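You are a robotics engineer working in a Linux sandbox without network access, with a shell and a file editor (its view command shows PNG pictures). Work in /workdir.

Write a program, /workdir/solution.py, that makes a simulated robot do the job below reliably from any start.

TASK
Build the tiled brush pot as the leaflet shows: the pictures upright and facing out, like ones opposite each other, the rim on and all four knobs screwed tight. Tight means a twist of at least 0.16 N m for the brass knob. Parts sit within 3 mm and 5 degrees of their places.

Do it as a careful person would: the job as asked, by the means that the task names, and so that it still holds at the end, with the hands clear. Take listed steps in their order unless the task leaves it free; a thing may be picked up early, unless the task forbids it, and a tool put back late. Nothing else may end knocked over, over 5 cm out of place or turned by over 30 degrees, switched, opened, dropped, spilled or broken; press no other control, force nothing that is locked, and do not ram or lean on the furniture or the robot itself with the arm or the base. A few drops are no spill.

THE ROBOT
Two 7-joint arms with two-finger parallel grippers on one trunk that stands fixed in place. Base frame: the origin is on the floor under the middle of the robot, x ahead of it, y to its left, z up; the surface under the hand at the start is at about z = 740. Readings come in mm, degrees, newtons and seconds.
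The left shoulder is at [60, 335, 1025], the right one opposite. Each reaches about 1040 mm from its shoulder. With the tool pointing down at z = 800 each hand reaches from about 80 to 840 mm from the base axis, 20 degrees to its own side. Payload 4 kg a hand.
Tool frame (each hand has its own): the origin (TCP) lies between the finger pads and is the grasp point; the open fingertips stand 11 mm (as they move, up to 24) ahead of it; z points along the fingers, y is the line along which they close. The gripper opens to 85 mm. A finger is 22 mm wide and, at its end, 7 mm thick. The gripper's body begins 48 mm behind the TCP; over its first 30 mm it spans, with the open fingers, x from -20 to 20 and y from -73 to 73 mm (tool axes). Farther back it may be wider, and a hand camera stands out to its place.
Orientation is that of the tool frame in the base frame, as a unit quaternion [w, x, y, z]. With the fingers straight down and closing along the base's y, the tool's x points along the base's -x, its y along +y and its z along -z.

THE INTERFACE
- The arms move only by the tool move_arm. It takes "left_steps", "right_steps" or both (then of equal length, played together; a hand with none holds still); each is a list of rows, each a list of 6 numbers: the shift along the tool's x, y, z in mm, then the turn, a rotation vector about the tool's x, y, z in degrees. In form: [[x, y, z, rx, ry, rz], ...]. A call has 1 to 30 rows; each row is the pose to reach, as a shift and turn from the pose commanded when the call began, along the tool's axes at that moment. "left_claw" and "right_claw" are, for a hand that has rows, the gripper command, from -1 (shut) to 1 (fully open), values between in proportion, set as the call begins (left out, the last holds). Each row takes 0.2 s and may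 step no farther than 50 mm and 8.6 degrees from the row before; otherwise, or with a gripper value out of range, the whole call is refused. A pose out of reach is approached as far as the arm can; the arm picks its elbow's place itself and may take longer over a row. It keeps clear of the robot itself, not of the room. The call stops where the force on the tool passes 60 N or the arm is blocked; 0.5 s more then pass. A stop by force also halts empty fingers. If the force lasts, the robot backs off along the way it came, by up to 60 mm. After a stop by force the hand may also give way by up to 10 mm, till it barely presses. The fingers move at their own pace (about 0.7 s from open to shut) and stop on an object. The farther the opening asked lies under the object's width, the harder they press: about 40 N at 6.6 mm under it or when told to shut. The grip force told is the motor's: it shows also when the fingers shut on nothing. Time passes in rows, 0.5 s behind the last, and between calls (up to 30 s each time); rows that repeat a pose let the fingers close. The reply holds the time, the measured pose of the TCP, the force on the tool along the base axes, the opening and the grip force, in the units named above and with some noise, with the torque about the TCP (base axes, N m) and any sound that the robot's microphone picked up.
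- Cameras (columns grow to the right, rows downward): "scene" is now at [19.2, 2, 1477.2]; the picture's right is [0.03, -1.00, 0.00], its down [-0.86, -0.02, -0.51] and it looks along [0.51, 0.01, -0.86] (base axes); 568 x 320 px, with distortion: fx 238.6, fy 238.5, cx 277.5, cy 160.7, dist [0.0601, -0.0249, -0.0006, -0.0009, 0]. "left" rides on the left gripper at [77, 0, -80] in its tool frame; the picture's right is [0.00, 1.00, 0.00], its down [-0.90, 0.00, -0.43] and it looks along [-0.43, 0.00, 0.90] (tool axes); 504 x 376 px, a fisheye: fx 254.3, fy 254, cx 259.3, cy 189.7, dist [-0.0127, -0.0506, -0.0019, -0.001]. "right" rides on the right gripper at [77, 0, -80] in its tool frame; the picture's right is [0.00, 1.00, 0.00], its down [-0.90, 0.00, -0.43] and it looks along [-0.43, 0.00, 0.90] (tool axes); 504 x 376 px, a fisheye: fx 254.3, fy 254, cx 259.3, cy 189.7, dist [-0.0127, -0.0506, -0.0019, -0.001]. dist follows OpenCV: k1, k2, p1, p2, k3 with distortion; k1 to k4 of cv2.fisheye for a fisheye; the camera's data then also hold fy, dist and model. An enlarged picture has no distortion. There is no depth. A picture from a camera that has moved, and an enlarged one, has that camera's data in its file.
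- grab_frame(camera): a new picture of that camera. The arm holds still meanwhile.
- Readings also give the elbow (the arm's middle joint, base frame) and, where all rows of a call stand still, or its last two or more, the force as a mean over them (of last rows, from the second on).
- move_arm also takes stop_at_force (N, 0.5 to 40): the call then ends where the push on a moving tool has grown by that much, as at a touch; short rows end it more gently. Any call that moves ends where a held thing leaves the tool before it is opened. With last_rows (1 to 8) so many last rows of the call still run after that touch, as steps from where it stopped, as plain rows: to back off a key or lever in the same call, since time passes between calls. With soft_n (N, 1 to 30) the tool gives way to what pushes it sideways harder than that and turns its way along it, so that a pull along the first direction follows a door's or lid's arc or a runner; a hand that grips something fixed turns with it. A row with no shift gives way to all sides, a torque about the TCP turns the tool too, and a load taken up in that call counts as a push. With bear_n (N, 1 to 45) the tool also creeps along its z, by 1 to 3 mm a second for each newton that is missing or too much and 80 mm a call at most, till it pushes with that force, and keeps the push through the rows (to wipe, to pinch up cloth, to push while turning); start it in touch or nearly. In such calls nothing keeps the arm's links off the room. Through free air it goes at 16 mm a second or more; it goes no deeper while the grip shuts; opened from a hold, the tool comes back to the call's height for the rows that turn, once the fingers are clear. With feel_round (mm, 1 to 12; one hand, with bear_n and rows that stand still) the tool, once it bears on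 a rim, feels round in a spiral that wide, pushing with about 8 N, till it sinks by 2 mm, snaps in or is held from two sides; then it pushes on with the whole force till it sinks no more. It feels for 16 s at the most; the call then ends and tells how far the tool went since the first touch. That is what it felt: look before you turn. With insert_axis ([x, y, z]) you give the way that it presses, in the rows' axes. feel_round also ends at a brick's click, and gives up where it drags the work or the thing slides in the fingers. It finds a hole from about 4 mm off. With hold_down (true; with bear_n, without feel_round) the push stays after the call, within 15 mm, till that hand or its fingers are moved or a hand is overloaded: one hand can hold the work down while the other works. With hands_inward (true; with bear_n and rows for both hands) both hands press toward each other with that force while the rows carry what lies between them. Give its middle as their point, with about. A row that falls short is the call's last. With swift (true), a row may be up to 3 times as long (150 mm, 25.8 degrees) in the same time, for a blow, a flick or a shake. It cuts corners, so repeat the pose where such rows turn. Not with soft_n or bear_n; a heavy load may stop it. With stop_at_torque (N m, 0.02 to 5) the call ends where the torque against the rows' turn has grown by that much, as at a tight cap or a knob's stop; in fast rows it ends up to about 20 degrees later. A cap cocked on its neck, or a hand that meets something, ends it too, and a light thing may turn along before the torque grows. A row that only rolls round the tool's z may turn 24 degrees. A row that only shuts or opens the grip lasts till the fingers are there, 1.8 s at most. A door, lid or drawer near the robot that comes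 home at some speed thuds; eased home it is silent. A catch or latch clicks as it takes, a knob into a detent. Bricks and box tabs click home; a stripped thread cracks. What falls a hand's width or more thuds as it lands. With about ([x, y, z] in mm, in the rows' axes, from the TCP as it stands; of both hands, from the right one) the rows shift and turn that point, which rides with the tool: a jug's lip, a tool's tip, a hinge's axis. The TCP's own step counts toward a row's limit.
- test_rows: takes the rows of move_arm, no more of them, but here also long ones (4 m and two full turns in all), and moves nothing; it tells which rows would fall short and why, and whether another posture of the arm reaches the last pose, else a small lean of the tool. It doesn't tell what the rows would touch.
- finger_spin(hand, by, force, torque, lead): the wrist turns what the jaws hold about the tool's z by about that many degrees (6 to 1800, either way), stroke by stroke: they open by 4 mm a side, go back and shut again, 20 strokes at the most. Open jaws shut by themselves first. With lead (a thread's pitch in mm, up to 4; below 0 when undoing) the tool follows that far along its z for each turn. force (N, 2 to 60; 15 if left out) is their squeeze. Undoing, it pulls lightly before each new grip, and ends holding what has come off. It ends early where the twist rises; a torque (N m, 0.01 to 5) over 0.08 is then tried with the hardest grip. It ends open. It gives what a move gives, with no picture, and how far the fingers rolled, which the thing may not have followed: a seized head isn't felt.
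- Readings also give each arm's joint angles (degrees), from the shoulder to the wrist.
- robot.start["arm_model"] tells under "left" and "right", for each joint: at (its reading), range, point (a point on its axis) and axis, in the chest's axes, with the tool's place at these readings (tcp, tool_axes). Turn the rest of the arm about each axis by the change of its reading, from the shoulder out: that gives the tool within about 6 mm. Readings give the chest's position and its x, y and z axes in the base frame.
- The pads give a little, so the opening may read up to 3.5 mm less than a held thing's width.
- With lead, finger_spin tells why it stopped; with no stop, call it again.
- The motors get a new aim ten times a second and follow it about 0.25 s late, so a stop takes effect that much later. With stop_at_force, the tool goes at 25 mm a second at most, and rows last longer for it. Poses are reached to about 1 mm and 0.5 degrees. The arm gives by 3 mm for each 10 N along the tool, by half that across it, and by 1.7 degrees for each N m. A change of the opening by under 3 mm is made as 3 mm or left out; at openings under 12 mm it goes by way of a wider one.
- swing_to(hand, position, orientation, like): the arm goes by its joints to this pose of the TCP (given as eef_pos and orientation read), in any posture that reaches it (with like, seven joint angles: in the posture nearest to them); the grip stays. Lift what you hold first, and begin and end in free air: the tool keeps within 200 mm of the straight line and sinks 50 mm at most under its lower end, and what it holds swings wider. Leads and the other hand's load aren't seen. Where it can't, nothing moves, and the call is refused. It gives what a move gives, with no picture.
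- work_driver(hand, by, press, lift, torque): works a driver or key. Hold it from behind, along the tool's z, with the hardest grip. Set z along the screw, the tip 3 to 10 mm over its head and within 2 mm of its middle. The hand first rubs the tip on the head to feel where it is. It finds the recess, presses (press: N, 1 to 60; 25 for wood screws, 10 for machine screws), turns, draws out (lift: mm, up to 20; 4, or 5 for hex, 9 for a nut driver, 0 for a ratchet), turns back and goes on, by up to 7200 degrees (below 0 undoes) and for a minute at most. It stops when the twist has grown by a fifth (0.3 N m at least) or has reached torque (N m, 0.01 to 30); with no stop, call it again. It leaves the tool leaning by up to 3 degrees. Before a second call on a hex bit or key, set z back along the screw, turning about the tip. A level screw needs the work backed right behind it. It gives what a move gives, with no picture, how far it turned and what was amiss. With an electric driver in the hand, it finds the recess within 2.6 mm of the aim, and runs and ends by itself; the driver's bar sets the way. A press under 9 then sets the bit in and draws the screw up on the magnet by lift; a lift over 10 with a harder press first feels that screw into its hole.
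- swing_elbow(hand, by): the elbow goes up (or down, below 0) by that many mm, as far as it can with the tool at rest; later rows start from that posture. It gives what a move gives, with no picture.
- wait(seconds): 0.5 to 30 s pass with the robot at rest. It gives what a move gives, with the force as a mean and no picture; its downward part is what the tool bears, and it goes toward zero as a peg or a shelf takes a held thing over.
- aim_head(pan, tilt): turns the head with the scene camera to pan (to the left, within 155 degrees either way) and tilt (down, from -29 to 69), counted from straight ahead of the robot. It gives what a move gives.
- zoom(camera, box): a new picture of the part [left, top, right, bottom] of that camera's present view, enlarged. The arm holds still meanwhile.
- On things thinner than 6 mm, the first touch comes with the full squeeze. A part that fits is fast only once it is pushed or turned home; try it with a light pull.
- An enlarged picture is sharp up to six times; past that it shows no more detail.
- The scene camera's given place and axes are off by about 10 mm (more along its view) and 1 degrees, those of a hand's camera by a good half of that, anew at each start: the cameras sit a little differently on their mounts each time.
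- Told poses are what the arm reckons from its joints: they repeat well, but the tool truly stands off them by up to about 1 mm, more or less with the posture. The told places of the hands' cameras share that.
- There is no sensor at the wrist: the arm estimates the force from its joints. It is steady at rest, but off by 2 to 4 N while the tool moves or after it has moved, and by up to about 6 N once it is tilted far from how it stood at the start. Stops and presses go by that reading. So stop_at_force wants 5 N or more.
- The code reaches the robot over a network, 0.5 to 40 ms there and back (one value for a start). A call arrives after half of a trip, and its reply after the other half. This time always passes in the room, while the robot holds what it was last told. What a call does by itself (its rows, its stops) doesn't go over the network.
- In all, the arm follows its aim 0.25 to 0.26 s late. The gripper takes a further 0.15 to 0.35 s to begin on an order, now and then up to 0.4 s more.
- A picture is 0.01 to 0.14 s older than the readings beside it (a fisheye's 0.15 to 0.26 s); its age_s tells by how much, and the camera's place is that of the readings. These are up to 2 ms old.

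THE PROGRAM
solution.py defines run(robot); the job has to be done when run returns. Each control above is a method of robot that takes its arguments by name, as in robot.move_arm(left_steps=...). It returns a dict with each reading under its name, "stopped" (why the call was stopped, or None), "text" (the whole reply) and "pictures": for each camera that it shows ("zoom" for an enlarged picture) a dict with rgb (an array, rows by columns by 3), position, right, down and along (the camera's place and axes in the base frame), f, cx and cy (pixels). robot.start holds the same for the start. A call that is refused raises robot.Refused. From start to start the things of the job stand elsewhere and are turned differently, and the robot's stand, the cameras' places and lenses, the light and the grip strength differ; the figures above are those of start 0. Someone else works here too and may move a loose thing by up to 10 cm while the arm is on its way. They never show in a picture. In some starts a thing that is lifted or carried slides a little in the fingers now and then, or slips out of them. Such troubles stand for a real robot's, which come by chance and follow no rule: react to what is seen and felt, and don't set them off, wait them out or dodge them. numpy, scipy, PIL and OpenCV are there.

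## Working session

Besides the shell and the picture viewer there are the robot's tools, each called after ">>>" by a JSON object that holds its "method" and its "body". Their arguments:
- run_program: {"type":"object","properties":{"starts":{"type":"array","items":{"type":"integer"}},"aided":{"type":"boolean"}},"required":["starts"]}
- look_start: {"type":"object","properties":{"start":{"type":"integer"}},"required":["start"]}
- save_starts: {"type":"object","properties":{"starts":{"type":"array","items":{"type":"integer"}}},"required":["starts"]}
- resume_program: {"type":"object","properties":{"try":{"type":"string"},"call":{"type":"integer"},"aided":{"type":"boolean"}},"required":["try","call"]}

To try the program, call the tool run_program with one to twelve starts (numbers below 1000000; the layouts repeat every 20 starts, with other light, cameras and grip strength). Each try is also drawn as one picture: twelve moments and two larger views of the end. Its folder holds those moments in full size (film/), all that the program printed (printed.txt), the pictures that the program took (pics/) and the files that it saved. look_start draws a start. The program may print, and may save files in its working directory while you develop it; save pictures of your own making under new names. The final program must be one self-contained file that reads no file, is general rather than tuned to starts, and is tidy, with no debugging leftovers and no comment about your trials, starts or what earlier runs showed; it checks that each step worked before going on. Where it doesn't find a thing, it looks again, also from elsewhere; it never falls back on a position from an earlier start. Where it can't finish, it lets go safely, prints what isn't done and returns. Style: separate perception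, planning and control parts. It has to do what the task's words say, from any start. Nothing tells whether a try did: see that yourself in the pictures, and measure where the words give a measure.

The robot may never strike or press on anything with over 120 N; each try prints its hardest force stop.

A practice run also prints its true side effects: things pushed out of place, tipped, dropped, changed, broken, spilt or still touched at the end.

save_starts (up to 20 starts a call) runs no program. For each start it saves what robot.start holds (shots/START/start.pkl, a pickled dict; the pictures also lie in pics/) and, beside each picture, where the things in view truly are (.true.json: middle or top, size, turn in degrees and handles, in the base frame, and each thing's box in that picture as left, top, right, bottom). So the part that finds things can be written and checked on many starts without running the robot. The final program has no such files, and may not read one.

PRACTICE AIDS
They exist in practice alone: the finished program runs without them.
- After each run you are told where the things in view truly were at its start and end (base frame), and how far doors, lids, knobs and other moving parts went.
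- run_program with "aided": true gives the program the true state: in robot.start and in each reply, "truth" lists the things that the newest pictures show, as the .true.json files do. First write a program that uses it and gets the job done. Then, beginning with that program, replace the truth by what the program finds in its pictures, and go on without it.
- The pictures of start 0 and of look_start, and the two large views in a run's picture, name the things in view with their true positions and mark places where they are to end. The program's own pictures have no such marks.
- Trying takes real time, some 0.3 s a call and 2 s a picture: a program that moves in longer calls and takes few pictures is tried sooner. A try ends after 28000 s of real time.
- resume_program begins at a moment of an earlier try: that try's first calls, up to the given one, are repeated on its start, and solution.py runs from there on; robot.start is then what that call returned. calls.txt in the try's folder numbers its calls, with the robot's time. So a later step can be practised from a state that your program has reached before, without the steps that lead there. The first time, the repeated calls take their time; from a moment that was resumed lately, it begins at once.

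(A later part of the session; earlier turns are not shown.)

>>> {"method": "run_program", "body": {"starts": [77,76,73,74], "aided": true}}

```text
start 77: the program ran to its end; ended at 676 s after 431 calls; force stops 0; side effects: none; picture: runs/042_start77/film.png
truly, at the start (base frame, mm): pot base middle [576.0, -54.0, 809.0], turned -66.0 degrees; grooved post middle [466.0, 117.0, 804.0], turned -99.0 degrees; tall fish tile middle [393.0, -235.0, 802.0], turned -87.0 degrees; grooved post middle [527.0, 107.0, 804.0], turned -9.0 degrees; tall flower tile middle [455.0, -232.0, 802.0], turned -87.0 degrees; grooved post middle [589.0, 98.0, 804.0], turned -99.0 degrees; tall fish tile middle [516.0, -229.0, 802.0], turned -87.0 degrees; grooved post middle [650.0, 88.0, 804.0], turned 171.0 degrees; tall flower tile middle [578.0, -226.0, 802.0], turned -87.0 degrees; square rim middle [589.0, 241.0, 746.0], turned -177.0 degrees; brass knob middle [353.0, -118.0, 749.0], turned -128.0 degrees; brass knob middle [586.0, -442.0, 749.0], turned -44.0 degrees; brass knob middle [469.0, -494.0, 749.0], turned 33.0 degrees; brass knob middle [667.0, -259.0, 749.0], turned 118.0 degrees; tile rack middle [486.0, -231.0, 759.0], turned -87.0 degrees; peg stand middle [558.0, 102.0, 757.0], turned -99.0 degrees
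truly, at the end (base frame, mm): pot base middle [573.0, -56.0, 809.0], turned -66.0 degrees; grooved post middle [633.0, -78.0, 804.0], turned 114.0 degrees; tall fish tile middle [614.0, -37.0, 807.0], turned 114.0 degrees; grooved post middle [596.0, 4.0, 804.0], turned -156.0 degrees; tall flower tile middle [556.0, -15.0, 807.0], turned -156.0 degrees; grooved post middle [551.0, -115.0, 804.0], turned 25.0 degrees; tall fish tile middle [532.0, -74.0, 807.0], turned -65.0 degrees; grooved post middle [514.0, -33.0, 804.0], turned -67.0 degrees; tall flower tile middle [592.0, -97.0, 807.0], turned 24.0 degrees; square rim middle [589.0, 241.0, 746.0], turned -177.0 degrees; brass knob middle [353.0, -118.0, 749.0], turned -128.0 degrees; brass knob middle [586.0, -442.0, 749.0], turned -44.0 degrees; brass knob middle [469.0, -494.0, 749.0], turned 33.0 degrees; brass knob middle [667.0, -259.0, 749.0], turned 118.0 degrees; unfired teal cup middle [469.0, 580.0, 762.0], turned -95.0 degrees; unfired yellow dish middle [384.0, 490.0, 750.0], turned -83.0 degrees
[223|357] Looking again: the tile has turned in the fingers.
[357|555] Looking again: the tile has turned in the fingers.
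[431|676] The pot is built; its knobs bore twists of [0.0, 0.0, 0.0, 0.0] N m.
end t 676.4 calls 431 pictures 108 cpu 49 MB 268

start 76: the program ran to its end; ended at 987 s after 640 calls; force stops 0; side effects: none; picture: runs/042_start76/film.png
truly, at the start (base frame, mm): pot base middle [506.0, 100.0, 809.0], turned 180.0 degrees; grooved post middle [303.0, 259.0, 804.0], turned -97.0 degrees; tall fish tile middle [393.0, -252.0, 802.0], turned -60.0 degrees; grooved post middle [364.0, 251.0, 804.0], turned -7.0 degrees; tall flower tile middle [446.0, -221.0, 802.0], turned -60.0 degrees; grooved post middle [426.0, 243.0, 804.0], turned -97.0 degrees; tall fish tile middle [500.0, -190.0, 802.0], turned -60.0 degrees; grooved post middle [487.0, 235.0, 804.0], turned 173.0 degrees; tall flower tile middle [554.0, -159.0, 802.0], turned -60.0 degrees; square rim middle [362.0, 399.0, 746.0], turned 13.0 degrees; brass knob middle [299.0, -139.0, 749.0], turned -63.0 degrees; brass knob middle [529.0, -67.0, 749.0], turned 21.0 degrees; brass knob middle [278.0, -62.0, 749.0], turned -53.0 degrees; brass knob middle [309.0, -261.0, 749.0], turned -144.0 degrees; tile rack middle [473.0, -205.0, 759.0], turned -60.0 degrees; peg stand middle [395.0, 247.0, 757.0], turned -97.0 degrees
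truly, at the end (base frame, mm): pot base middle [483.0, 102.0, 809.0], turned 176.0 degrees; grooved post middle [441.0, 150.0, 804.0], turned -94.0 degrees; tall fish tile middle [486.0, 147.0, 807.0], turned 176.0 degrees; grooved post middle [525.0, 54.0, 804.0], turned 88.0 degrees; tall flower tile middle [527.0, 100.0, 807.0], turned 86.0 degrees; grooved post middle [435.0, 60.0, 804.0], turned -4.0 degrees; tall fish tile middle [479.0, 56.0, 807.0], turned -3.0 degrees; grooved post middle [530.0, 144.0, 804.0], turned 175.0 degrees; tall flower tile middle [438.0, 106.0, 807.0], turned -95.0 degrees; square rim middle [362.0, 399.0, 746.0], turned 13.0 degrees; brass knob middle [299.0, -139.0, 749.0], turned -63.0 degrees; brass knob middle [529.0, -67.0, 749.0], turned 21.0 degrees; brass knob middle [278.0, -62.0, 749.0], turned -53.0 degrees; brass knob middle [309.0, -261.0, 749.0], turned -144.0 degrees; unfired yellow dish middle [371.0, 640.0, 750.0], turned -95.0 degrees; unfired yellow dish middle [284.0, 640.0, 750.0], turned -83.0 degrees
[223|352] Looking again: the tile has turned in the fingers.
[243|381] Looking again: the tile is not where it was put.
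[301|485] Looking again: the fingers did not shut on the tile.
[546|833] Looking again: the tile does not go into its seat.
[566|860] Looking again: the tile is not where it was put.
[640|987] The pot is built; its knobs bore twists of [0.0, 0.0, 0.0, 0.0] N m.
end t 987.4 calls 640 pictures 179 cpu 101 MB 506

start 73: the program ran to its end; ended at 732 s after 471 calls; force stops 0; side effects: none; picture: runs/042_start73/film.png
truly, at the start (base frame, mm): pot base middle [594.0, -7.0, 809.0], turned 8.0 degrees; grooved post middle [524.0, 181.0, 804.0], turned -88.0 degrees; tall fish tile middle [432.0, -154.0, 802.0], turned -90.0 degrees; grooved post middle [586.0, 183.0, 804.0], turned 2.0 degrees; tall flower tile middle [494.0, -154.0, 802.0], turned -90.0 degrees; grooved post middle [647.0, 186.0, 804.0], turned -88.0 degrees; tall fish tile middle [556.0, -154.0, 802.0], turned -90.0 degrees; grooved post middle [709.0, 188.0, 804.0], turned -178.0 degrees; tall flower tile middle [618.0, -155.0, 802.0], turned -90.0 degrees; square rim middle [617.0, 394.0, 746.0], turned 98.0 degrees; brass knob middle [626.0, -326.0, 749.0], turned -28.0 degrees; brass knob middle [744.0, -118.0, 749.0], turned 47.0 degrees; brass knob middle [695.0, -194.0, 749.0], turned 83.0 degrees; brass knob middle [539.0, -386.0, 749.0], turned 86.0 degrees; tile rack middle [525.0, -154.0, 759.0], turned -90.0 degrees; peg stand middle [616.0, 184.0, 757.0], turned -88.0 degrees
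truly, at the end (base frame, mm): pot base middle [578.0, -24.0, 809.0], turned 6.0 degrees; grooved post middle [529.0, 16.0, 804.0], turned -85.0 degrees; tall fish tile middle [624.0, -20.0, 807.0], turned 95.0 degrees; grooved post middle [537.0, -74.0, 804.0], turned 6.0 degrees; tall flower tile middle [574.0, 20.0, 807.0], turned -175.0 degrees; grooved post middle [619.0, 24.0, 804.0], turned -174.0 degrees; tall fish tile middle [532.0, -29.0, 807.0], turned -85.0 degrees; grooved post middle [628.0, -64.0, 804.0], turned 96.0 degrees; tall flower tile middle [583.0, -68.0, 807.0], turned 6.0 degrees; square rim middle [617.0, 394.0, 746.0], turned 98.0 degrees; brass knob middle [626.0, -326.0, 749.0], turned -28.0 degrees; brass knob middle [744.0, -118.0, 749.0], turned 47.0 degrees; brass knob middle [695.0, -194.0, 749.0], turned 83.0 degrees; brass knob middle [539.0, -386.0, 749.0], turned 86.0 degrees; unfired yellow dish middle [434.0, 590.0, 750.0], turned -83.0 degrees; unfired yellow dish middle [521.0, 590.0, 750.0], turned -95.0 degrees
[221|336] Looking again: the tile has turned in the fingers.
[240|366] Looking again: the tile is not where it was put.
[396|610] Looking again: the tile has turned in the fingers.
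[471|732] The pot is built; its knobs bore twists of [0.0, 0.0, 0.0, 0.0] N m.
end t 731.7 calls 471 pictures 130 cpu 61 MB 475

start 74: the program ran to its end; ended at 2019 s after 1150 calls; force stops 0; side effects: none; picture: runs/042_start74/film.png
truly, at the start (base frame, mm): pot base middle [551.0, 63.0, 809.0], turned -99.0 degrees; grooved post middle [399.0, 201.0, 804.0], turned -94.0 degrees; tall fish tile middle [347.0, -231.0, 802.0], turned -90.0 degrees; grooved post middle [460.0, 197.0, 804.0], turned -4.0 degrees; tall flower tile middle [409.0, -231.0, 802.0], turned -90.0 degrees; grooved post middle [522.0, 193.0, 804.0], turned -94.0 degrees; tall fish tile middle [471.0, -231.0, 802.0], turned -90.0 degrees; grooved post middle [584.0, 190.0, 804.0], turned 176.0 degrees; tall flower tile middle [533.0, -231.0, 802.0], turned -90.0 degrees; square rim middle [569.0, 370.0, 746.0], turned -68.0 degrees; brass knob middle [681.0, 77.0, 749.0], turned 159.0 degrees; brass knob middle [558.0, -373.0, 749.0], turned -168.0 degrees; brass knob middle [446.0, 22.0, 749.0], turned 93.0 degrees; brass knob middle [659.0, -139.0, 749.0], turned -175.0 degrees; tile rack middle [440.0, -231.0, 759.0], turned -90.0 degrees; peg stand middle [491.0, 195.0, 757.0], turned -94.0 degrees
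truly, at the end (base frame, mm): pot base middle [524.0, 30.0, 817.0], turned -98.0 degrees; grooved post middle [574.0, 68.0, 806.0], turned 171.0 degrees; tall fish tile middle [529.0, 74.0, 814.0], turned 172.0 degrees; grooved post middle [485.0, 81.0, 818.0], turned -98.0 degrees; tall flower tile middle [432.0, -467.0, 743.0], turned 91.0 degrees; grooved post middle [472.0, -8.0, 818.0], turned -8.0 degrees; tall fish tile middle [517.0, -15.0, 814.0], turned -8.0 degrees; grooved post middle [561.0, -21.0, 806.0], turned 84.0 degrees; tall flower tile middle [568.0, 24.0, 808.0], turned 82.0 degrees; square rim middle [569.0, 370.0, 746.0], turned -68.0 degrees; brass knob middle [681.0, 77.0, 749.0], turned 159.0 degrees; brass knob middle [558.0, -373.0, 749.0], turned -168.0 degrees; brass knob middle [444.0, 22.0, 749.0], turned 93.0 degrees; brass knob middle [659.0, -139.0, 749.0], turned -175.0 degrees; unfired yellow dish middle [384.0, 590.0, 750.0], turned -83.0 degrees; unfired yellow dish middle [471.0, 590.0, 750.0], turned -95.0 degrees
[243|384] Looking again: the tile has turned in the fingers.
[263|419] Looking again: the tile is not where it was put.
[342|573] Looking again: the fingers did not shut on the tile.
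[536|895] Looking again: the pot is not to be made out.
[574|933] Looking again: the tile is not where it was put.
[726|1203] Looking again: the tile is not where it was.
[965|1626] Looking again: the fingers did not shut on the tile.
[1070|1838] Looking again: no flower part is to be seen.
[1147|2008] Looking again: no flower part is to be seen.
[1150|2019] Not done: 1 flower tile(s) not in place.
end t 2018.6 calls 1150 pictures 337 cpu 216 MB 506
```

```bash
cd /workdir && cat lg.sh ev.sh && grep -n "KNOCK\|PRINT\|GAP\|LOAD\|REC\|> set_right\|> put_down\|> pick\|follow_pot" runs/042_start74/log.txt | sed -n '30,140p' | cut -c1-220
```

```text
#!/bin/bash
# short log: no fits
grep -v "fit#" runs/$1/log.txt | sed -n "${2:-1},${3:-\$}p" | cut -c1-${4:-210}
#!/bin/bash
grep -v "fit#" runs/$1/log.txt | grep "TAG\|PRINT\|set_right\|put_down\|REC\|GAP.*False\|> pick\|test_rows\|swing_" | cut -c1-${2:-200}
322:[168|268] LOAD tile True v 47 mid [ 348.6 -229.2  843.2] tilt 0.2 yaw -90.2 | truth (array([-0.6, -0.8, -1.2]), 0, -90.0)
331:[175|280]   fit#141 match_near_first/follow_pot basex5 v48x1 s0.44 d[ 0.1 -0.3  0.5] r[ 0.  -0.1  0.2] vs truth [-0.1 -0.3  0.8] yaw 179.7
332:[175|280]   fit#142 match_near_first/follow_pot basex5 v48x1 s0.44 d[ 0.1 -0.3  0.5] r[ 0.  -0.   0.2] vs truth [-0.2 -0.2  0.8] yaw 179.7
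333:[175|280]   fit#143 follow_pot basex1 v48x1 s0.44 d[0.3 0.2 0.5] r[ 0.  -0.1 -0. ] vs truth [ 0.2 -0.1  1.2] yaw 179.7
342:[176|280] LOAD tile True v 49 mid [558.3 107.5 959.8] tilt 0.4 yaw 170.3 | truth (array([-1.3,  0.5, -0.8]), 0, 171.0)
356:[188|299] GAP tile True 1.7 1
363:[191|302] > pick ('right', 'tile', array([ 473. , -230.8,  752.5]), 3, 'tilt', 0)
384:[203|326] LOAD tile True v 52 mid [ 473.3 -231.9  842.7] tilt 0.3 yaw -90.5 | truth (array([-1.3, -0.1, -0.7]), 0, -90.0)
393:[210|336]   fit#163 match_near_first/follow_pot basex6 v53x1 s0.34 d[0.8 0.2 0.2] r[ 0.  -0.   0.3] vs truth [1.9 0.2 1.5] yaw 180.0
394:[210|336]   fit#164 match_near_first/follow_pot basex6 v53x1 s0.34 d[0.8 0.3 0.2] r[0.  0.  0.4] vs truth [2.  0.2 1.4] yaw -179.9
395:[210|336]   fit#165 follow_pot basex1 v53x1 s0.47 d[ 0.1  0.3 -0.1] r[ 0.  -0.  -0.1] vs truth [2.  0.4 1.4] yaw 179.9
404:[211|336] LOAD tile True v 54 mid [544.5  18.3 959.6] tilt 0.3 yaw -9.3 | truth (array([-1.5, -0.3, -0.6]), 0, -9.0)
406:[212|338] KNOCK
427:[224|353] LOAD tile True v 55 mid [550.   16.2 848.2] tilt 0.6 yaw -9.1 | truth (array([-7. ,  0.8, 48.8]), 15, -8.0)
429:[225|354] GAP tile False 67.0 1
433:[229|358]   fit#182 match_near_first/follow_pot basex6 v56x1 s0.04 d[-3.3 -2.   0.1] r[-0.  -0.  -0.1] vs truth [ 0.7 36.4  1.5] yaw 175.8
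434:[229|358]   fit#183 match_near_first/follow_pot basex6 v56x1 s0.04 d[-0.8 -7.4  0. ] r[-0.  -0.   5.3] vs truth [ 3.2 31.   1.4] yaw -178.9
435:[229|358]   fit#184 follow_pot basex1 v56x1 s0.15 d[ 4.1 -3.4  0.3] r[-0.   0.   3.6] vs truth [ 4.8 33.   1.8] yaw 179.4
441:[238|375]   fit#185 match_near_first/follow_pot basex6 v57x4 s0.01 d[ 1.  -3.4 -0. ] r[0.  0.  0.8] 
442:[238|375]   fit#186 match_near_first/follow_pot basex6 v57x4 s0.02 d[ -0.9 -12.2  -0. ] r[-0.  -0.   4.8] 
443:[238|375]   fit#187 follow_pot basex1 v57x4 s0.05 d[-0.9 -0.4 -0.1] r[-0.  -0.   1.3] 
444:[238|375]   fit#188 match_near_first/follow_pot basex6 v57x4 s0.44 d[ 0.1 -0.3 -0.1] r[0.  0.  0.4] 
445:[238|375]   fit#189 match_near_first/follow_pot basex6 v57x4 s0.44 d[ 0.1 -0.3 -0.1] r[0.  0.  0.4] 
446:[238|375]   fit#190 follow_pot basex1 v57x4 s0.49 d[-0.1  0.4 -0.6] r[0.  0.  0.1] 
449:[241|384]   fit#191 match_near_first/follow_pot basex6 v61x1 s0.40 d[ 0.6 -0.6  1. ] r[ 0.  -0.   0.1] vs truth [1.5 0.4 0.8] yaw 179.5
450:[241|384]   fit#192 match_near_first/follow_pot basex6 v61x1 s0.40 d[ 0.6 -0.6  1. ] r[ 0.  -0.   0.1] vs truth [1.5 0.4 0.8] yaw 179.5
451:[241|384]   fit#193 follow_pot basex1 v61x1 s0.45 d[0.2 0.1 0.7] r[ 0.  -0.1 -0.1] vs truth [1.7 0.5 1.5] yaw 179.5
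460:[242|384] LOAD tile False v 62 mid [543.8 -18.1 958.7] tilt 0.3 yaw -5.2 | truth (array([-6.8,  0.1, 48.3]), 16, -5.0)
498:[243|384] PRINT Looking again: the tile has turned in the fingers.
499:[243|384] > put_down 
508:[244|384] LOAD tile True v 64 mid [ 557.1  -19.  1009.4] tilt 24.9 yaw -3.5 | truth (array([-20.1,   1. ,  -2.4]), 16, -5.0)
520:[248|392] LOAD tile True v 65 mid [ 431.2 -424.4  829.6] tilt 0.3 yaw -73.5 | truth (array([-7.2, 19.4,  5.4]), 9, -75.0)
539:[263|419] REC None [66, 67, 68] | truth ('tall fish tile', [422.0, -403.0, 790.0], 0, -75.0)
541:[263|419] PRINT Looking again: the tile is not where it was put.
554:[282|449]   fit#260 match_near_first/follow_pot basex6 v69x8 s0.39 d[-1.2 -0.6 -0. ] r[-0.   0.   0.1] 
555:[282|449]   fit#261 match_near_first/follow_pot basex6 v69x8 s0.39 d[-1.3 -0.6 -0. ] r[0.  0.  0.1] 
556:[282|449]   fit#262 follow_pot basex1 v69x8 s0.44 d[-0.5  0.7  0.2] r[0.  0.  0.1] 
602:[299|484] REC None [81, 82, 83] | truth ('tall fish tile', [422.0, -403.0, 790.0], 0, -75.0)
617:[309|505] REC None [84, 85, 86] | truth ('tall flower tile', [410.0, -231.0, 802.0], 0, -90.0)
633:[317|520] REC None [87, 88, 89] | truth ('tall fish tile', [551.0, 69.0, 807.0], 0, 175.0)
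644:[323|531] REC None [90, 91, 92] | truth ('tall fish tile', [551.0, 69.0, 807.0], 0, 175.0)
669:[329|547] REC tile None [ 516.8 -240.5  749.3] tilt 87 [93, 94, 95] | truth ('tall flower tile', [534.0, -231.0, 802.0], 0, -90.0)
678:[329|547] > set_right tile None [ 516.8 -240.5  749.3] tilt 87
692:[342|573] PRINT Looking again: the fingers did not shut on the tile.
704:[360|600]   fit#328 match_near_first/follow_pot basex6 v97x8 s0.39 d[-0.2 -0.7 -0.1] r[ 0.   0.  -0.1] 
705:[360|600]   fit#329 match_near_first/follow_pot basex6 v97x8 s0.39 d[-0.3 -0.7 -0.1] r[-0.  0.  0.] 
706:[360|600]   fit#330 follow_pot basex1 v97x8 s0.42 d[-0.3  0.3  0.1] r[-0.   0.   0.1] 
756:[379|637] REC None [110, 111, 112] | truth ('tall flower tile', [535.0, -238.0, 802.0], 0, -90.0)
768:[386|654] REC None [113, 114, 115] | truth ('tall fish tile', [422.0, -403.0, 790.0], 0, -75.0)
779:[392|665] REC None [116, 117, 118] | truth ('tall flower tile', [535.0, -238.0, 802.0], 0, -90.0)
793:[398|675] REC None [119, 120, 121] | truth ('tall fish tile', [551.0, 69.0, 807.0], 0, 175.0)
804:[404|683] REC None [122, 123, 124] | truth ('tall fish tile', [551.0, 69.0, 807.0], 0, 175.0)
830:[411|705] REC tile fish [ 422.8 -402.1  790.1] tilt 0 [125, 126, 127] | truth ('tall fish tile', [422.0, -403.0, 790.0], 0, -75.0)
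839:[411|705] > pick ('right', 'tile', array([ 422.8, -402.1,  740.8]), 3, 'tilt', 15)
857:[420|717] LOAD tile True v 129 mid [ 423.4 -402.7  830.3] tilt 0.3 yaw -75.7 | truth (array([-0.4, -0.3, -0.3]), 0, -75.0)
866:[427|728]   fit#413 match_near_first/follow_pot basex6 v130x1 s0.37 d[ 2.2 -0.4 -0.2] r[ 0.  -0.  -0.3] vs truth [ 1.6 -0.2  1.4] yaw 179.4
867:[427|728]   fit#414 match_near_first/follow_pot basex6 v130x1 s0.37 d[ 2.3 -0.4 -0.2] r[ 0.  -0.  -0.3] vs truth [ 1.7 -0.2  1.5] yaw 179.4
868:[427|728]   fit#415 follow_pot basex1 v130x1 s0.49 d[ 0.1  0.3 -0.2] r[-0.  -0.   0.1] vs truth [1.7 0.1 1.2] yaw 179.5
877:[428|728] LOAD tile True v 131 mid [544.5 -20.4 962.1] tilt 0.4 yaw -5.3 | truth (array([-2.5,  0.4, -1.1]), 0, -5.0)
888:[437|745] GAP tile True 0.9 1
895:[440|748] > pick ('right', 'tile', array([ 536.1, -230.7,  752.2]), 0, 'tilt', 0)
911:[447|758] LOAD tile True v 134 mid [ 537.5 -237.7  842.6] tilt 0.0 yaw -89.7 | truth (array([-1.5, -0.3, -0.6]), 0, -90.0)
920:[454|770]   fit#435 match_near_first/follow_pot basex7 v135x1 s0.27 d[ 0.2  0.1 -0.2] r[0.  0.  0.4] vs truth [1.9 1.2 1. ] yaw 179.8
921:[454|770]   fit#436 match_near_first/follow_pot basex7 v135x1 s0.26 d[ 0.2  0.  -0.3] r[0.  0.  0.4] vs truth [1.9 1.1 0.9] yaw 179.8
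922:[454|770]   fit#437 follow_pot basex1 v135x1 s0.39 d[0.2 0.1 0.1] r[0.1 0.  0.3] vs truth [2.2 1.3 1.1] yaw -179.9
931:[455|770] LOAD tile True v 136 mid [595.8  22.2 961.2] tilt 0.4 yaw 84.4 | truth (array([-1.8, -0.2, -0.2]), 0, 85.0)
945:[467|790] GAP tile True 0.8 1
952:[470|793] > pick ('right', 'tile', array([ 414. , -240.7,  751.8]), 2, 'tilt', 0)
970:[479|804] LOAD tile True v 139 mid [ 414.1 -239.6  842.7] tilt 0.2 yaw -89.7 | truth (array([-1.1, -0.4, -0.7]), 0, -90.0)
978:[485|811]   fit#457 match_near_first/follow_pot basex8 v140x1 s0.32 d[-0. -0. -0.] r[-0.   0.  -0.5] vs truth [1.1 1.2 1.1] yaw 179.6
979:[485|811]   fit#458 match_near_first/follow_pot basex8 v140x1 s0.32 d[-0.  -0.  -0.1] r[-0.   0.  -0.5] vs truth [1.1 1.3 1. ] yaw 179.6
980:[485|811]   fit#459 follow_pot basex1 v140x1 s0.36 d[ 0.1 -0.   0.3] r[0.  0.1 0. ] vs truth [1.2 1.2 1.4] yaw 179.7
989:[486|811] LOAD tile True v 141 mid [504.4  29.1 960.3] tilt 0.1 yaw -95.2 | truth (array([-1.4, -1.1, -0.3]), 0, -95.0)
991:[487|813] KNOCK
1011:[498|827] LOAD tile True v 142 mid [505.9  36.6 863.1] tilt 0.9 yaw -95.8 | truth (array([-2.9, -8.6, 32.9]), 15, -95.0)
1013:[499|828] GAP tile False 80.7 1
1017:[503|832]   fit#476 match_near_first/follow_pot basex8 v143x1 s0.03 d[ 1.6  1.2 -0. ] r[ 0.  -0.  -1.6] vs truth [26.8 -3.6 -6.6] yaw -179.0
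1018:[503|832]   fit#477 match_near_first/follow_pot basex8 v143x1 s0.05 d[-10.6   3.7   0.1] r[ 0.   0.  -2.7] vs truth [14.6 -1.1 -6.5] yaw 180.0
1019:[503|832]   fit#478 follow_pot basex1 v143x1 s0.14 d[-0.8  1.  -0.1] r[-0.   0.  -1.2] vs truth [26.  -2.6 -6.7] yaw 179.8
1025:[512|847]   fit#479 match_near_first/follow_pot basex8 v144x4 s0.01 d[-5.1  1.8 -0. ] r[-0. -0. -0.] 
1026:[512|847]   fit#480 match_near_first/follow_pot basex8 v144x4 s0.04 d[-16.5   3.    0. ] r[ 0.  -0.  -0.2] 
1027:[512|847]   fit#481 follow_pot basex1 v144x4 s0.06 d[-1.4  1.2  0.1] r[-0.   0.  -1.7] 
1028:[512|847]   fit#482 match_near_first/follow_pot basex8 v144x4 s0.06 d[-1.1 -3.8  0.4] r[-0.  -0.   0.1] 
1029:[512|847]   fit#483 match_near_first/follow_pot basex8 v144x4 s0.07 d[15.5 -4.9 -0. ] r[-0.  -0.   0.2] 
1030:[512|847]   fit#484 follow_pot basex1 v144x4 s0.15 d[ 4.  -0.5 -0.1] r[-0.  -0.  -0.3] 
1033:[515|857]   fit#485 match_near_first/follow_pot basex8 v148x1 s0.05 d[ 3.6 -0.  -0.1] r[ 0.  -0.   0.1] vs truth [-140.4 -278.    -7.6] yaw -171.9
1034:[515|857]   fit#486 match_near_first/follow_pot basex8 v148x1 s0.08 d[ 3.8 -7.4 -0.1] r[-0.   0.   0.3] vs truth [-140.2 -285.4   -7.6] yaw -171.7
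1035:[515|857]   fit#487 follow_pot basex1 v148x1 s0.13 d[ 0.1 -0.5 -0.2] r[-0.  0.  0.] vs truth [-140.3 -278.5   -7.8] yaw -171.9
1041:[524|872]   fit#488 match_near_first/follow_pot basex8 v149x4 s0.02 d[ 3.5 -2.5  0. ] r[ 0.  0. -0.] 
1042:[524|872]   fit#489 match_near_first/follow_pot basex8 v149x4 s0.02 d[ 3.8 -3.4  0. ] r[-0.   0.  -0.1] 
1043:[524|872]   fit#490 follow_pot basex1 v149x4 s0.08 d[-0.  -4.9 -0.1] r[ 0.  -0.  -0.2] 
1044:[524|872]   fit#491 match_near_first/follow_pot basex8 v149x4 s0.00 d[0. 0. 0.] r[0. 0. 0.] 
1045:[524|872]   fit#492 match_near_first/follow_pot basex8 v149x4 s0.00 d[0. 0. 0.] r[0. 0. 0.] 
1046:[524|872]   fit#493 follow_pot basex1 v149x4 s0.00 d[0. 0. 0.] r[0. 0. 0.] 
1049:[527|882]   fit#494 match_near_first/follow_pot basex8 v153x1 s0.00 d[0. 0. 0.] r[0. 0. 0.] vs truth [ 354.  -186.    -7.5] yaw -163.0
1050:[527|882]   fit#495 match_near_first/follow_pot basex8 v153x1 s0.00 d[0. 0. 0.] r[0. 0. 0.] vs truth [ 354.  -186.    -7.5] yaw -163.0
1051:[527|882]   fit#496 follow_pot basex1 v153x1 s0.00 d[0. 0. 0.] r[0. 0. 0.] vs truth [ 354.  -186.    -7.5] yaw -163.0
1057:[536|895]   fit#497 match_near_first/follow_pot basex8 v154x4 s0.00 d[0. 0. 0.] r[0. 0. 0.] 
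1058:[536|895]   fit#498 match_near_first/follow_pot basex8 v154x4 s0.00 d[0. 0. 0.] r[0. 0. 0.] 
1059:[536|895]   fit#499 follow_pot basex1 v154x4 s0.00 d[0. 0. 0.] r[0. 0. 0.] 
1060:[536|895]   fit#500 match_near_first/follow_pot basex8 v154x4 s0.04 d[ 0.8 -1.8 -0.1] r[-0.   0.   0.1] 
1061:[536|895]   fit#501 match_near_first/follow_pot basex8 v154x4 s0.02 d[ 0.7  8.4 -0. ] r[-0.   0.   0.4] 
1062:[536|895]   fit#502 follow_pot basex1 v154x4 s0.16 d[-0.  -0.6  0. ] r[0.  0.  0.3] 
1063:[536|895] PRINT Looking again: the pot is not to be made out.
1064:[536|895] > put_down 
1073:[537|895] LOAD tile False v 158 mid [ 684.8 -156.6  988.5] tilt 2.3 yaw 82.5 | truth (array([ 0.2,  9.6, 33.5]), 14, 82.0)
1104:[560|905] LOAD tile False v 159 mid [ 429.7 -479.6  829.9] tilt 2.3 yaw 82.5 | truth (array([ 1.3,  9.6, 34.1]), 14, 82.0)
1122:[574|933] REC None [160, 161, 162] | truth ('tall flower tile', [375.0, -475.0, 743.0], 90, 82.0)
1124:[574|933] PRINT Looking again: the tile is not where it was put.
1137:[593|963]   fit#524 match_near_first/follow_pot basex8 v163x8 s0.02 d[-0.1 -0.4 -0. ] r[-0.   0.  -0.1] 
1138:[593|963]   fit#525 match_near_first/follow_pot basex8 v163x8 s0.02 d[-12.1  -2.3  -0. ] r[-0.   0.   3.2] 
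```

View /workdir/runs/042_start74/film.png

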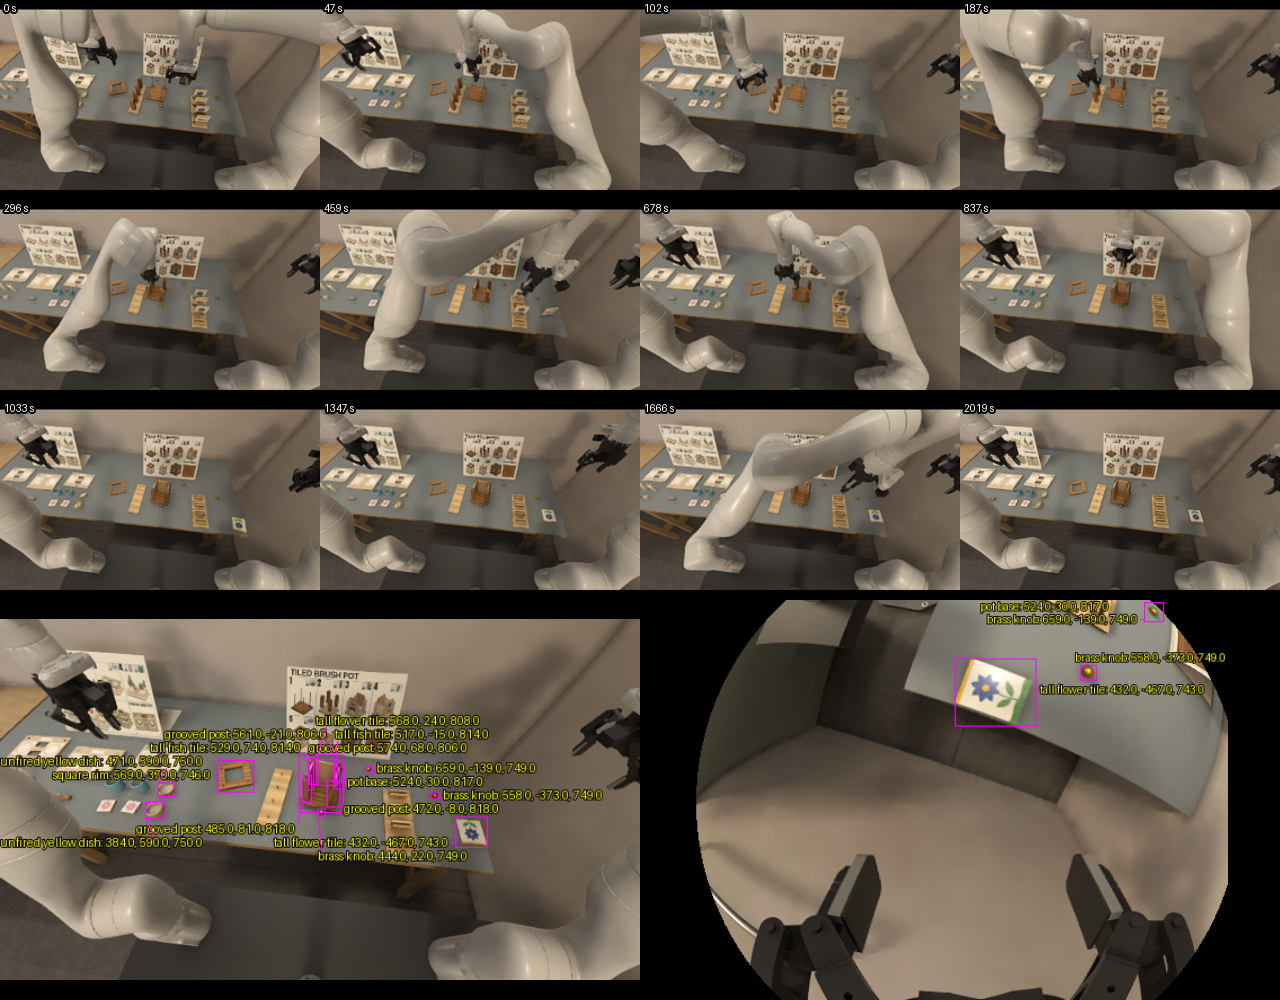

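```bash
cd /workdir && awk 'NR>1138' runs/042_start74/log.txt | grep "PRINT\|REC\|> set_right\|> put_down\|> pick\|> examine\|> search\|set_right tile\|LOAD" | cut -c1-200
```

```text
[607|991] > search ('post', 0)
[607|991] > search ('tile', 1)
[607|991] > examine tile None [ 518.2 -247.5  748.4] tilt 90
[614|1010] REC None [179, 180, 181] | truth ('tall fish tile', [517.0, -15.0, 814.0], 8, -8.0)
[614|1010] > examine tile None [ 375.  -474.4  743.9] tilt 90
[622|1027] REC tile flower [ 375.6 -474.5  743.7] tilt 90 [182, 183, 184] | truth ('tall flower tile', [375.0, -475.0, 743.0], 90, 82.0)
[622|1027] > search ('rim', 0)
[622|1027] > search ('knob', 0)
[622|1027] > set_right tile flower [ 375.6 -474.5  743.7] tilt 90
[630|1047]   fit#584 set_right tilex1 v185x1 s0.70 d[ 0.2 -0.6 -0.1] r[ 0.1  0.1 -0.1] vs truth [ 0.8 -0.1  0.6] yaw -0.7
[634|1054] > put_down 
[635|1054] LOAD tile True v 186 mid [ 375.5 -473.8  763.4] tilt 89.9 yaw 81.1 | truth (array([-0.5, -0.2, -0.4]), 90, 82.0)
[639|1056] LOAD tile True v 187 mid [ 429.2 -479.6  783.1] tilt 89.9 yaw 83.5 | truth (array([-1.2, -0.4, -0.1]), 90, 84.0)
[647|1068] > examine tile flower [ 430.8 -480.3  744.6] tilt 90
[654|1081] REC tile flower [ 430.9 -479.8  743.8] tilt 90 [188, 189, 190] | truth ('tall flower tile', [430.0, -480.0, 743.0], 90, 84.0)
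[654|1081] > set_right tile flower [ 430.9 -479.8  743.8] tilt 90
[662|1099]   fit#606 set_right tilex1 v191x1 s0.67 d[ 0.2 -0.6 -0.1] r[ 0.1  0.3 -0. ] vs truth [ 1.1 -0.4  0.7] yaw -0.2
[666|1106] > put_down 
[667|1106] LOAD tile True v 192 mid [ 430.6 -479.8  763.5] tilt 90.0 yaw 83.8 | truth (array([-0.6, -0.2, -0.5]), 90, 84.0)
[671|1108] LOAD tile True v 193 mid [ 430.3 -480.5  783.2] tilt 90.0 yaw 83.8 | truth (array([-1.3, -0.5, -0.2]), 90, 84.0)
[679|1120] > examine tile flower [ 429.4 -480.4  744.5] tilt 90
[686|1133] REC tile flower [ 429.2 -479.3  744.2] tilt 90 [194, 195, 196] | truth ('tall flower tile', [428.0, -480.0, 743.0], 90, 84.0)
[686|1133] > set_right tile flower [ 429.2 -479.3  744.2] tilt 90
[694|1151]   fit#628 set_right tilex1 v197x1 s0.67 d[ 0.3 -0.5 -0.7] r[ 0.1  1.1 -0.2] vs truth [1.5 0.2 0.5] yaw -0.6
[698|1158] > put_down 
[699|1158] LOAD tile True v 198 mid [ 429.5 -478.9  763.1] tilt 89.8 yaw 83.4 | truth (array([-1.5, -0.1, -0.1]), 90, 84.0)
[703|1160] LOAD tile True v 199 mid [ 430.5 -479.9  783. ] tilt 89.8 yaw 83.4 | truth (array([-1.5, -0.1,  0. ]), 90, 84.0)
[711|1172] > examine tile flower [ 430.2 -479.8  743.9] tilt 90
[718|1185] REC tile flower [ 429.9 -478.8  743.9] tilt 90 [200, 201, 202] | truth ('tall flower tile', [429.0, -479.0, 743.0], 90, 84.0)
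[718|1185] > set_right tile flower [ 429.9 -478.8  743.9] tilt 90
[726|1203]   fit#650 set_right tilex1 v203x1 s0.04 d[-1.  -5.4 -0.6] r[-0.2  0.3 -0.8] vs truth [ 32.  -92.2   0.3] yaw 0.8
[726|1203] PRINT Looking again: the tile is not where it was.
[759|1263] > search ('post', 0)
[759|1263] > search ('tile', 1)
[759|1263] > examine tile None [ 397.  -390.9  742.8] tilt 90
[767|1288] REC tile flower [ 397.6 -391.2  743.7] tilt 90 [220, 221, 222] | truth ('tall flower tile', [397.0, -392.0, 743.0], 90, 82.0)
[767|1288] > search ('rim', 0)
[767|1288] > search ('knob', 0)
[767|1288] > set_right tile flower [ 397.6 -391.2  743.7] tilt 90
[774|1306]   fit#706 set_right tilex1 v223x1 s0.65 d[ 0.4 -0.4 -0.2] r[ 0.1  0.5 -0.1] vs truth [1.1 0.3 0.5] yaw -0.3
[778|1313] > put_down 
[779|1313] LOAD tile True v 224 mid [ 398.1 -390.3  763.1] tilt 89.9 yaw 81.5 | truth (array([-1.1, -0.7, -0.1]), 90, 82.0)
[783|1315] LOAD tile True v 225 mid [ 429.9 -425.4  783.4] tilt 90.1 yaw 91.4 | truth (array([-0.9, -0.6, -0.4]), 90, 92.0)
[791|1328] > examine tile flower [ 430.7 -425.   744.1] tilt 90
[798|1341] REC tile flower [ 430.9 -424.4  743.2] tilt 90 [226, 227, 228] | truth ('tall flower tile', [430.0, -425.0, 743.0], 90, 92.0)
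[798|1341] > set_right tile flower [ 430.9 -424.4  743.2] tilt 90
[805|1358]   fit#728 set_right tilex1 v229x1 s0.62 d[ 0.1 -0.6 -0.1] r[ 0.1  0.9 -0.1] vs truth [1.  0.  0.1] yaw -0.1
[809|1365] > put_down 
[810|1365] LOAD tile True v 230 mid [ 431.2 -423.8  763.4] tilt 89.5 yaw 91.4 | truth (array([-1.2, -0.2,  0.6]), 90, 92.0)
[814|1368] LOAD tile True v 231 mid [ 430.9 -424.6  783.3] tilt 90.1 yaw 91.2 | truth (array([-0.9, -0.4, -0.3]), 90, 92.0)
[822|1380] > examine tile flower [ 430.3 -425.2  744. ] tilt 90
[829|1393] REC tile flower [ 429.9 -425.1  743.6] tilt 91 [232, 233, 234] | truth ('tall flower tile', [429.0, -426.0, 743.0], 90, 92.0)
[829|1393] > set_right tile flower [ 429.9 -425.1  743.6] tilt 91
[836|1410]   fit#750 set_right tilex1 v235x1 s0.62 d[ 0.2 -0.3  0.1] r[-0.1  0.6 -0.1] vs truth [1.1 0.6 0.7] yaw -0.6
[840|1417] > put_down 
[841|1417] LOAD tile True v 236 mid [ 430.  -423.5  763. ] tilt 89.9 yaw 91.4 | truth (array([-1. , -0.5,  0. ]), 90, 92.0)
[845|1419] LOAD tile True v 237 mid [ 429.9 -425.9  783.8] tilt 89.9 yaw 91.4 | truth (array([-0.9, -0.1,  0.2]), 90, 91.0)
[853|1432] > examine tile flower [ 430.7 -425.2  744.1] tilt 90
[860|1445] REC tile flower [ 430.7 -424.6  743.4] tilt 90 [238, 239, 240] | truth ('tall flower tile', [430.0, -425.0, 743.0], 90, 91.0)
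[860|1445] > set_right tile flower [ 430.7 -424.6  743.4] tilt 90
[867|1462]   fit#772 set_right tilex1 v241x1 s0.59 d[ 0.6 -0.7 -0.3] r[-0.2  1.4 -0.1] vs truth [ 1.3 -0.3  0.1] yaw 0.3
[871|1469] > put_down 
[872|1469] LOAD tile True v 242 mid [ 431.1 -424.9  763.8] tilt 89.6 yaw 91.2 | truth (array([-1.1, -0.1,  0.2]), 90, 92.0)
[876|1471] LOAD tile True v 243 mid [ 430.4 -425.6  783.1] tilt 90.1 yaw 90.6 | truth (array([-1.4, -0.4, -0.1]), 91, 91.0)
[884|1483] > examine tile flower [ 430.2 -424.7  743.8] tilt 90
[891|1496] REC tile flower [ 429.9 -424.2  743.6] tilt 90 [244, 245, 246] | truth ('tall flower tile', [429.0, -425.0, 743.0], 90, 92.0)
[891|1496] > set_right tile flower [ 429.9 -424.2  743.6] tilt 90
[898|1513]   fit#794 set_right tilex1 v247x1 s0.63 d[ 0.2 -0.6 -0. ] r[ 0.   0.3 -0.1] vs truth [1.1 0.2 0.6] yaw -0.4
[902|1520] > put_down 
[903|1520] LOAD tile True v 248 mid [ 429.3 -424.4  763.5] tilt 90.0 yaw 91.5 | truth (array([-0.3, -0.6, -0.5]), 90, 92.0)
[907|1522] LOAD tile True v 249 mid [ 430.5 -425.3  783.2] tilt 90.0 yaw 91.0 | truth (array([-0.5, -0.7, -0.2]), 90, 92.0)
[915|1535] > examine tile flower [ 430.  -424.5  744.3] tilt 90
[922|1548] REC tile flower [ 430.5 -424.3  743.9] tilt 91 [250, 251, 252] | truth ('tall flower tile', [430.0, -425.0, 743.0], 90, 92.0)
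[922|1548] > set_right tile flower [ 430.5 -424.3  743.9] tilt 91
[929|1565]   fit#816 set_right tilex1 v253x1 s0.61 d[ 0.1 -0.4 -0.3] r[ 0.1  0.5 -0.1] vs truth [0.6 0.3 0.6] yaw -0.7
[933|1572] > put_down 
[934|1572] LOAD tile True v 254 mid [ 429.9 -424.   763.5] tilt 90.1 yaw 91.4 | truth (array([-0.9, -1. , -0.5]), 90, 92.0)
[938|1574] LOAD tile True v 255 mid [ 430.1 -426.   783. ] tilt 90.1 yaw 91.4 | truth (array([-1.1,  0. , -0. ]), 90, 92.0)
[946|1587] > examine tile flower [ 430.4 -425.1  743.6] tilt 90
[953|1600] REC tile flower [ 430.7 -424.8  743.7] tilt 90 [256, 257, 258] | truth ('tall flower tile', [430.0, -425.0, 743.0], 90, 91.0)
[953|1600] > set_right tile flower [ 430.7 -424.8  743.7] tilt 90
[960|1617]   fit#838 set_right tilex1 v259x1 s0.60 d[ 0.3 -0.3 -0.9] r[-0.2  1.4 -0.1] vs truth [ 1.1 -0.1 -0.2] yaw 0.3
[965|1626] PRINT Looking again: the fingers did not shut on the tile.
[997|1680] > search ('post', 0)
[997|1680] > search ('tile', 1)
[997|1680] > examine tile None [526.5  74.  812.8] tilt 172
[1004|1700] REC tile fish [530.5  74.9 814.2] tilt 8 [276, 277, 278] | truth ('tall fish tile', [529.0, 74.0, 814.0], 8, 172.0)
[1004|1700] > search ('rim', 1)
[1004|1700] > examine rim None [510.7  37.2 747.4] tilt 4
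[1010|1720] REC None [279, 280, 281] | truth ('square rim', [569.0, 370.0, 746.0], 0, -68.0)
[1010|1720] > examine rim None [509.5  28.4 750.2] tilt 171
[1016|1732] REC None [282, 283, 284] | truth ('square rim', [569.0, 370.0, 746.0], 0, -68.0)
[1016|1732] > examine rim None [509.   26.9 751.2] tilt 11
[1022|1742] REC None [285, 286, 287] | truth ('square rim', [569.0, 370.0, 746.0], 0, -68.0)
[1033|1764] > examine rim None [593.  642.6 750.1] tilt 2
[1040|1784] REC None [292, 293, 294] | truth ('square rim', [569.0, 370.0, 746.0], 0, -68.0)
[1040|1784] > examine rim None [597.8 632.3 786.4] tilt 153
[1046|1793] REC None [295, 296, 297] | truth ('square rim', [569.0, 370.0, 746.0], 0, -68.0)
[1046|1793] > examine rim None [ 507.5 -250.7  746.4] tilt 179
[1056|1818] REC None [298, 299, 300] | truth ('square rim', [569.0, 370.0, 746.0], 0, -68.0)
[1056|1818] > examine rim None [526.4  89.  810.9] tilt 90
[1063|1829] REC None [301, 302, 303] | truth ('square rim', [569.0, 370.0, 746.0], 0, -68.0)
[1063|1829] > examine rim None [514.6  42.5 779.7] tilt 146
[1070|1838] REC None [304, 305, 306] | truth ('square rim', [569.0, 370.0, 746.0], 0, -68.0)
[1070|1838] > search ('knob', 0)
[1070|1838] PRINT Looking again: no flower part is to be seen.
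[1089|1869] > search ('post', 0)
[1089|1869] > search ('tile', 0)
[1089|1869] > search ('rim', 1)
[1089|1869] > examine rim None [ 440.  -450.3  802.3] tilt 105
[1097|1899] REC None [315, 316, 317] | truth ('square rim', [569.0, 370.0, 746.0], 0, -68.0)
[1109|1925] > examine rim None [679.3 -10.  837.9] tilt 62
[1120|1956] REC None [322, 323, 324] | truth ('square rim', [569.0, 370.0, 746.0], 0, -68.0)
[1120|1956] > examine rim None [592.8 644.5 753.2] tilt 8
[1129|1972] REC None [325, 326, 327] | truth ('square rim', [569.0, 370.0, 746.0], 0, -68.0)
[1129|1972] > examine rim None [592.6 644.6 745.5] tilt 0
[1135|1982] REC None [328, 329, 330] | truth ('square rim', [569.0, 370.0, 746.0], 0, -68.0)
[1135|1982] > examine rim None [ 247.5 -131.9  771.5] tilt 31
[1141|1995] REC None [331, 332, 333] | truth ('square rim', [569.0, 370.0, 746.0], 0, -68.0)
[1141|1995] > examine rim None [597.9 631.4 788.7] tilt 148
[1147|2008] REC None [334, 335, 336] | truth ('square rim', [569.0, 370.0, 746.0], 0, -68.0)
[1147|2008] > search ('knob', 0)
[1147|2008] PRINT Looking again: no flower part is to be seen.
[1150|2019] PRINT Not done: 1 flower tile(s) not in place.
```

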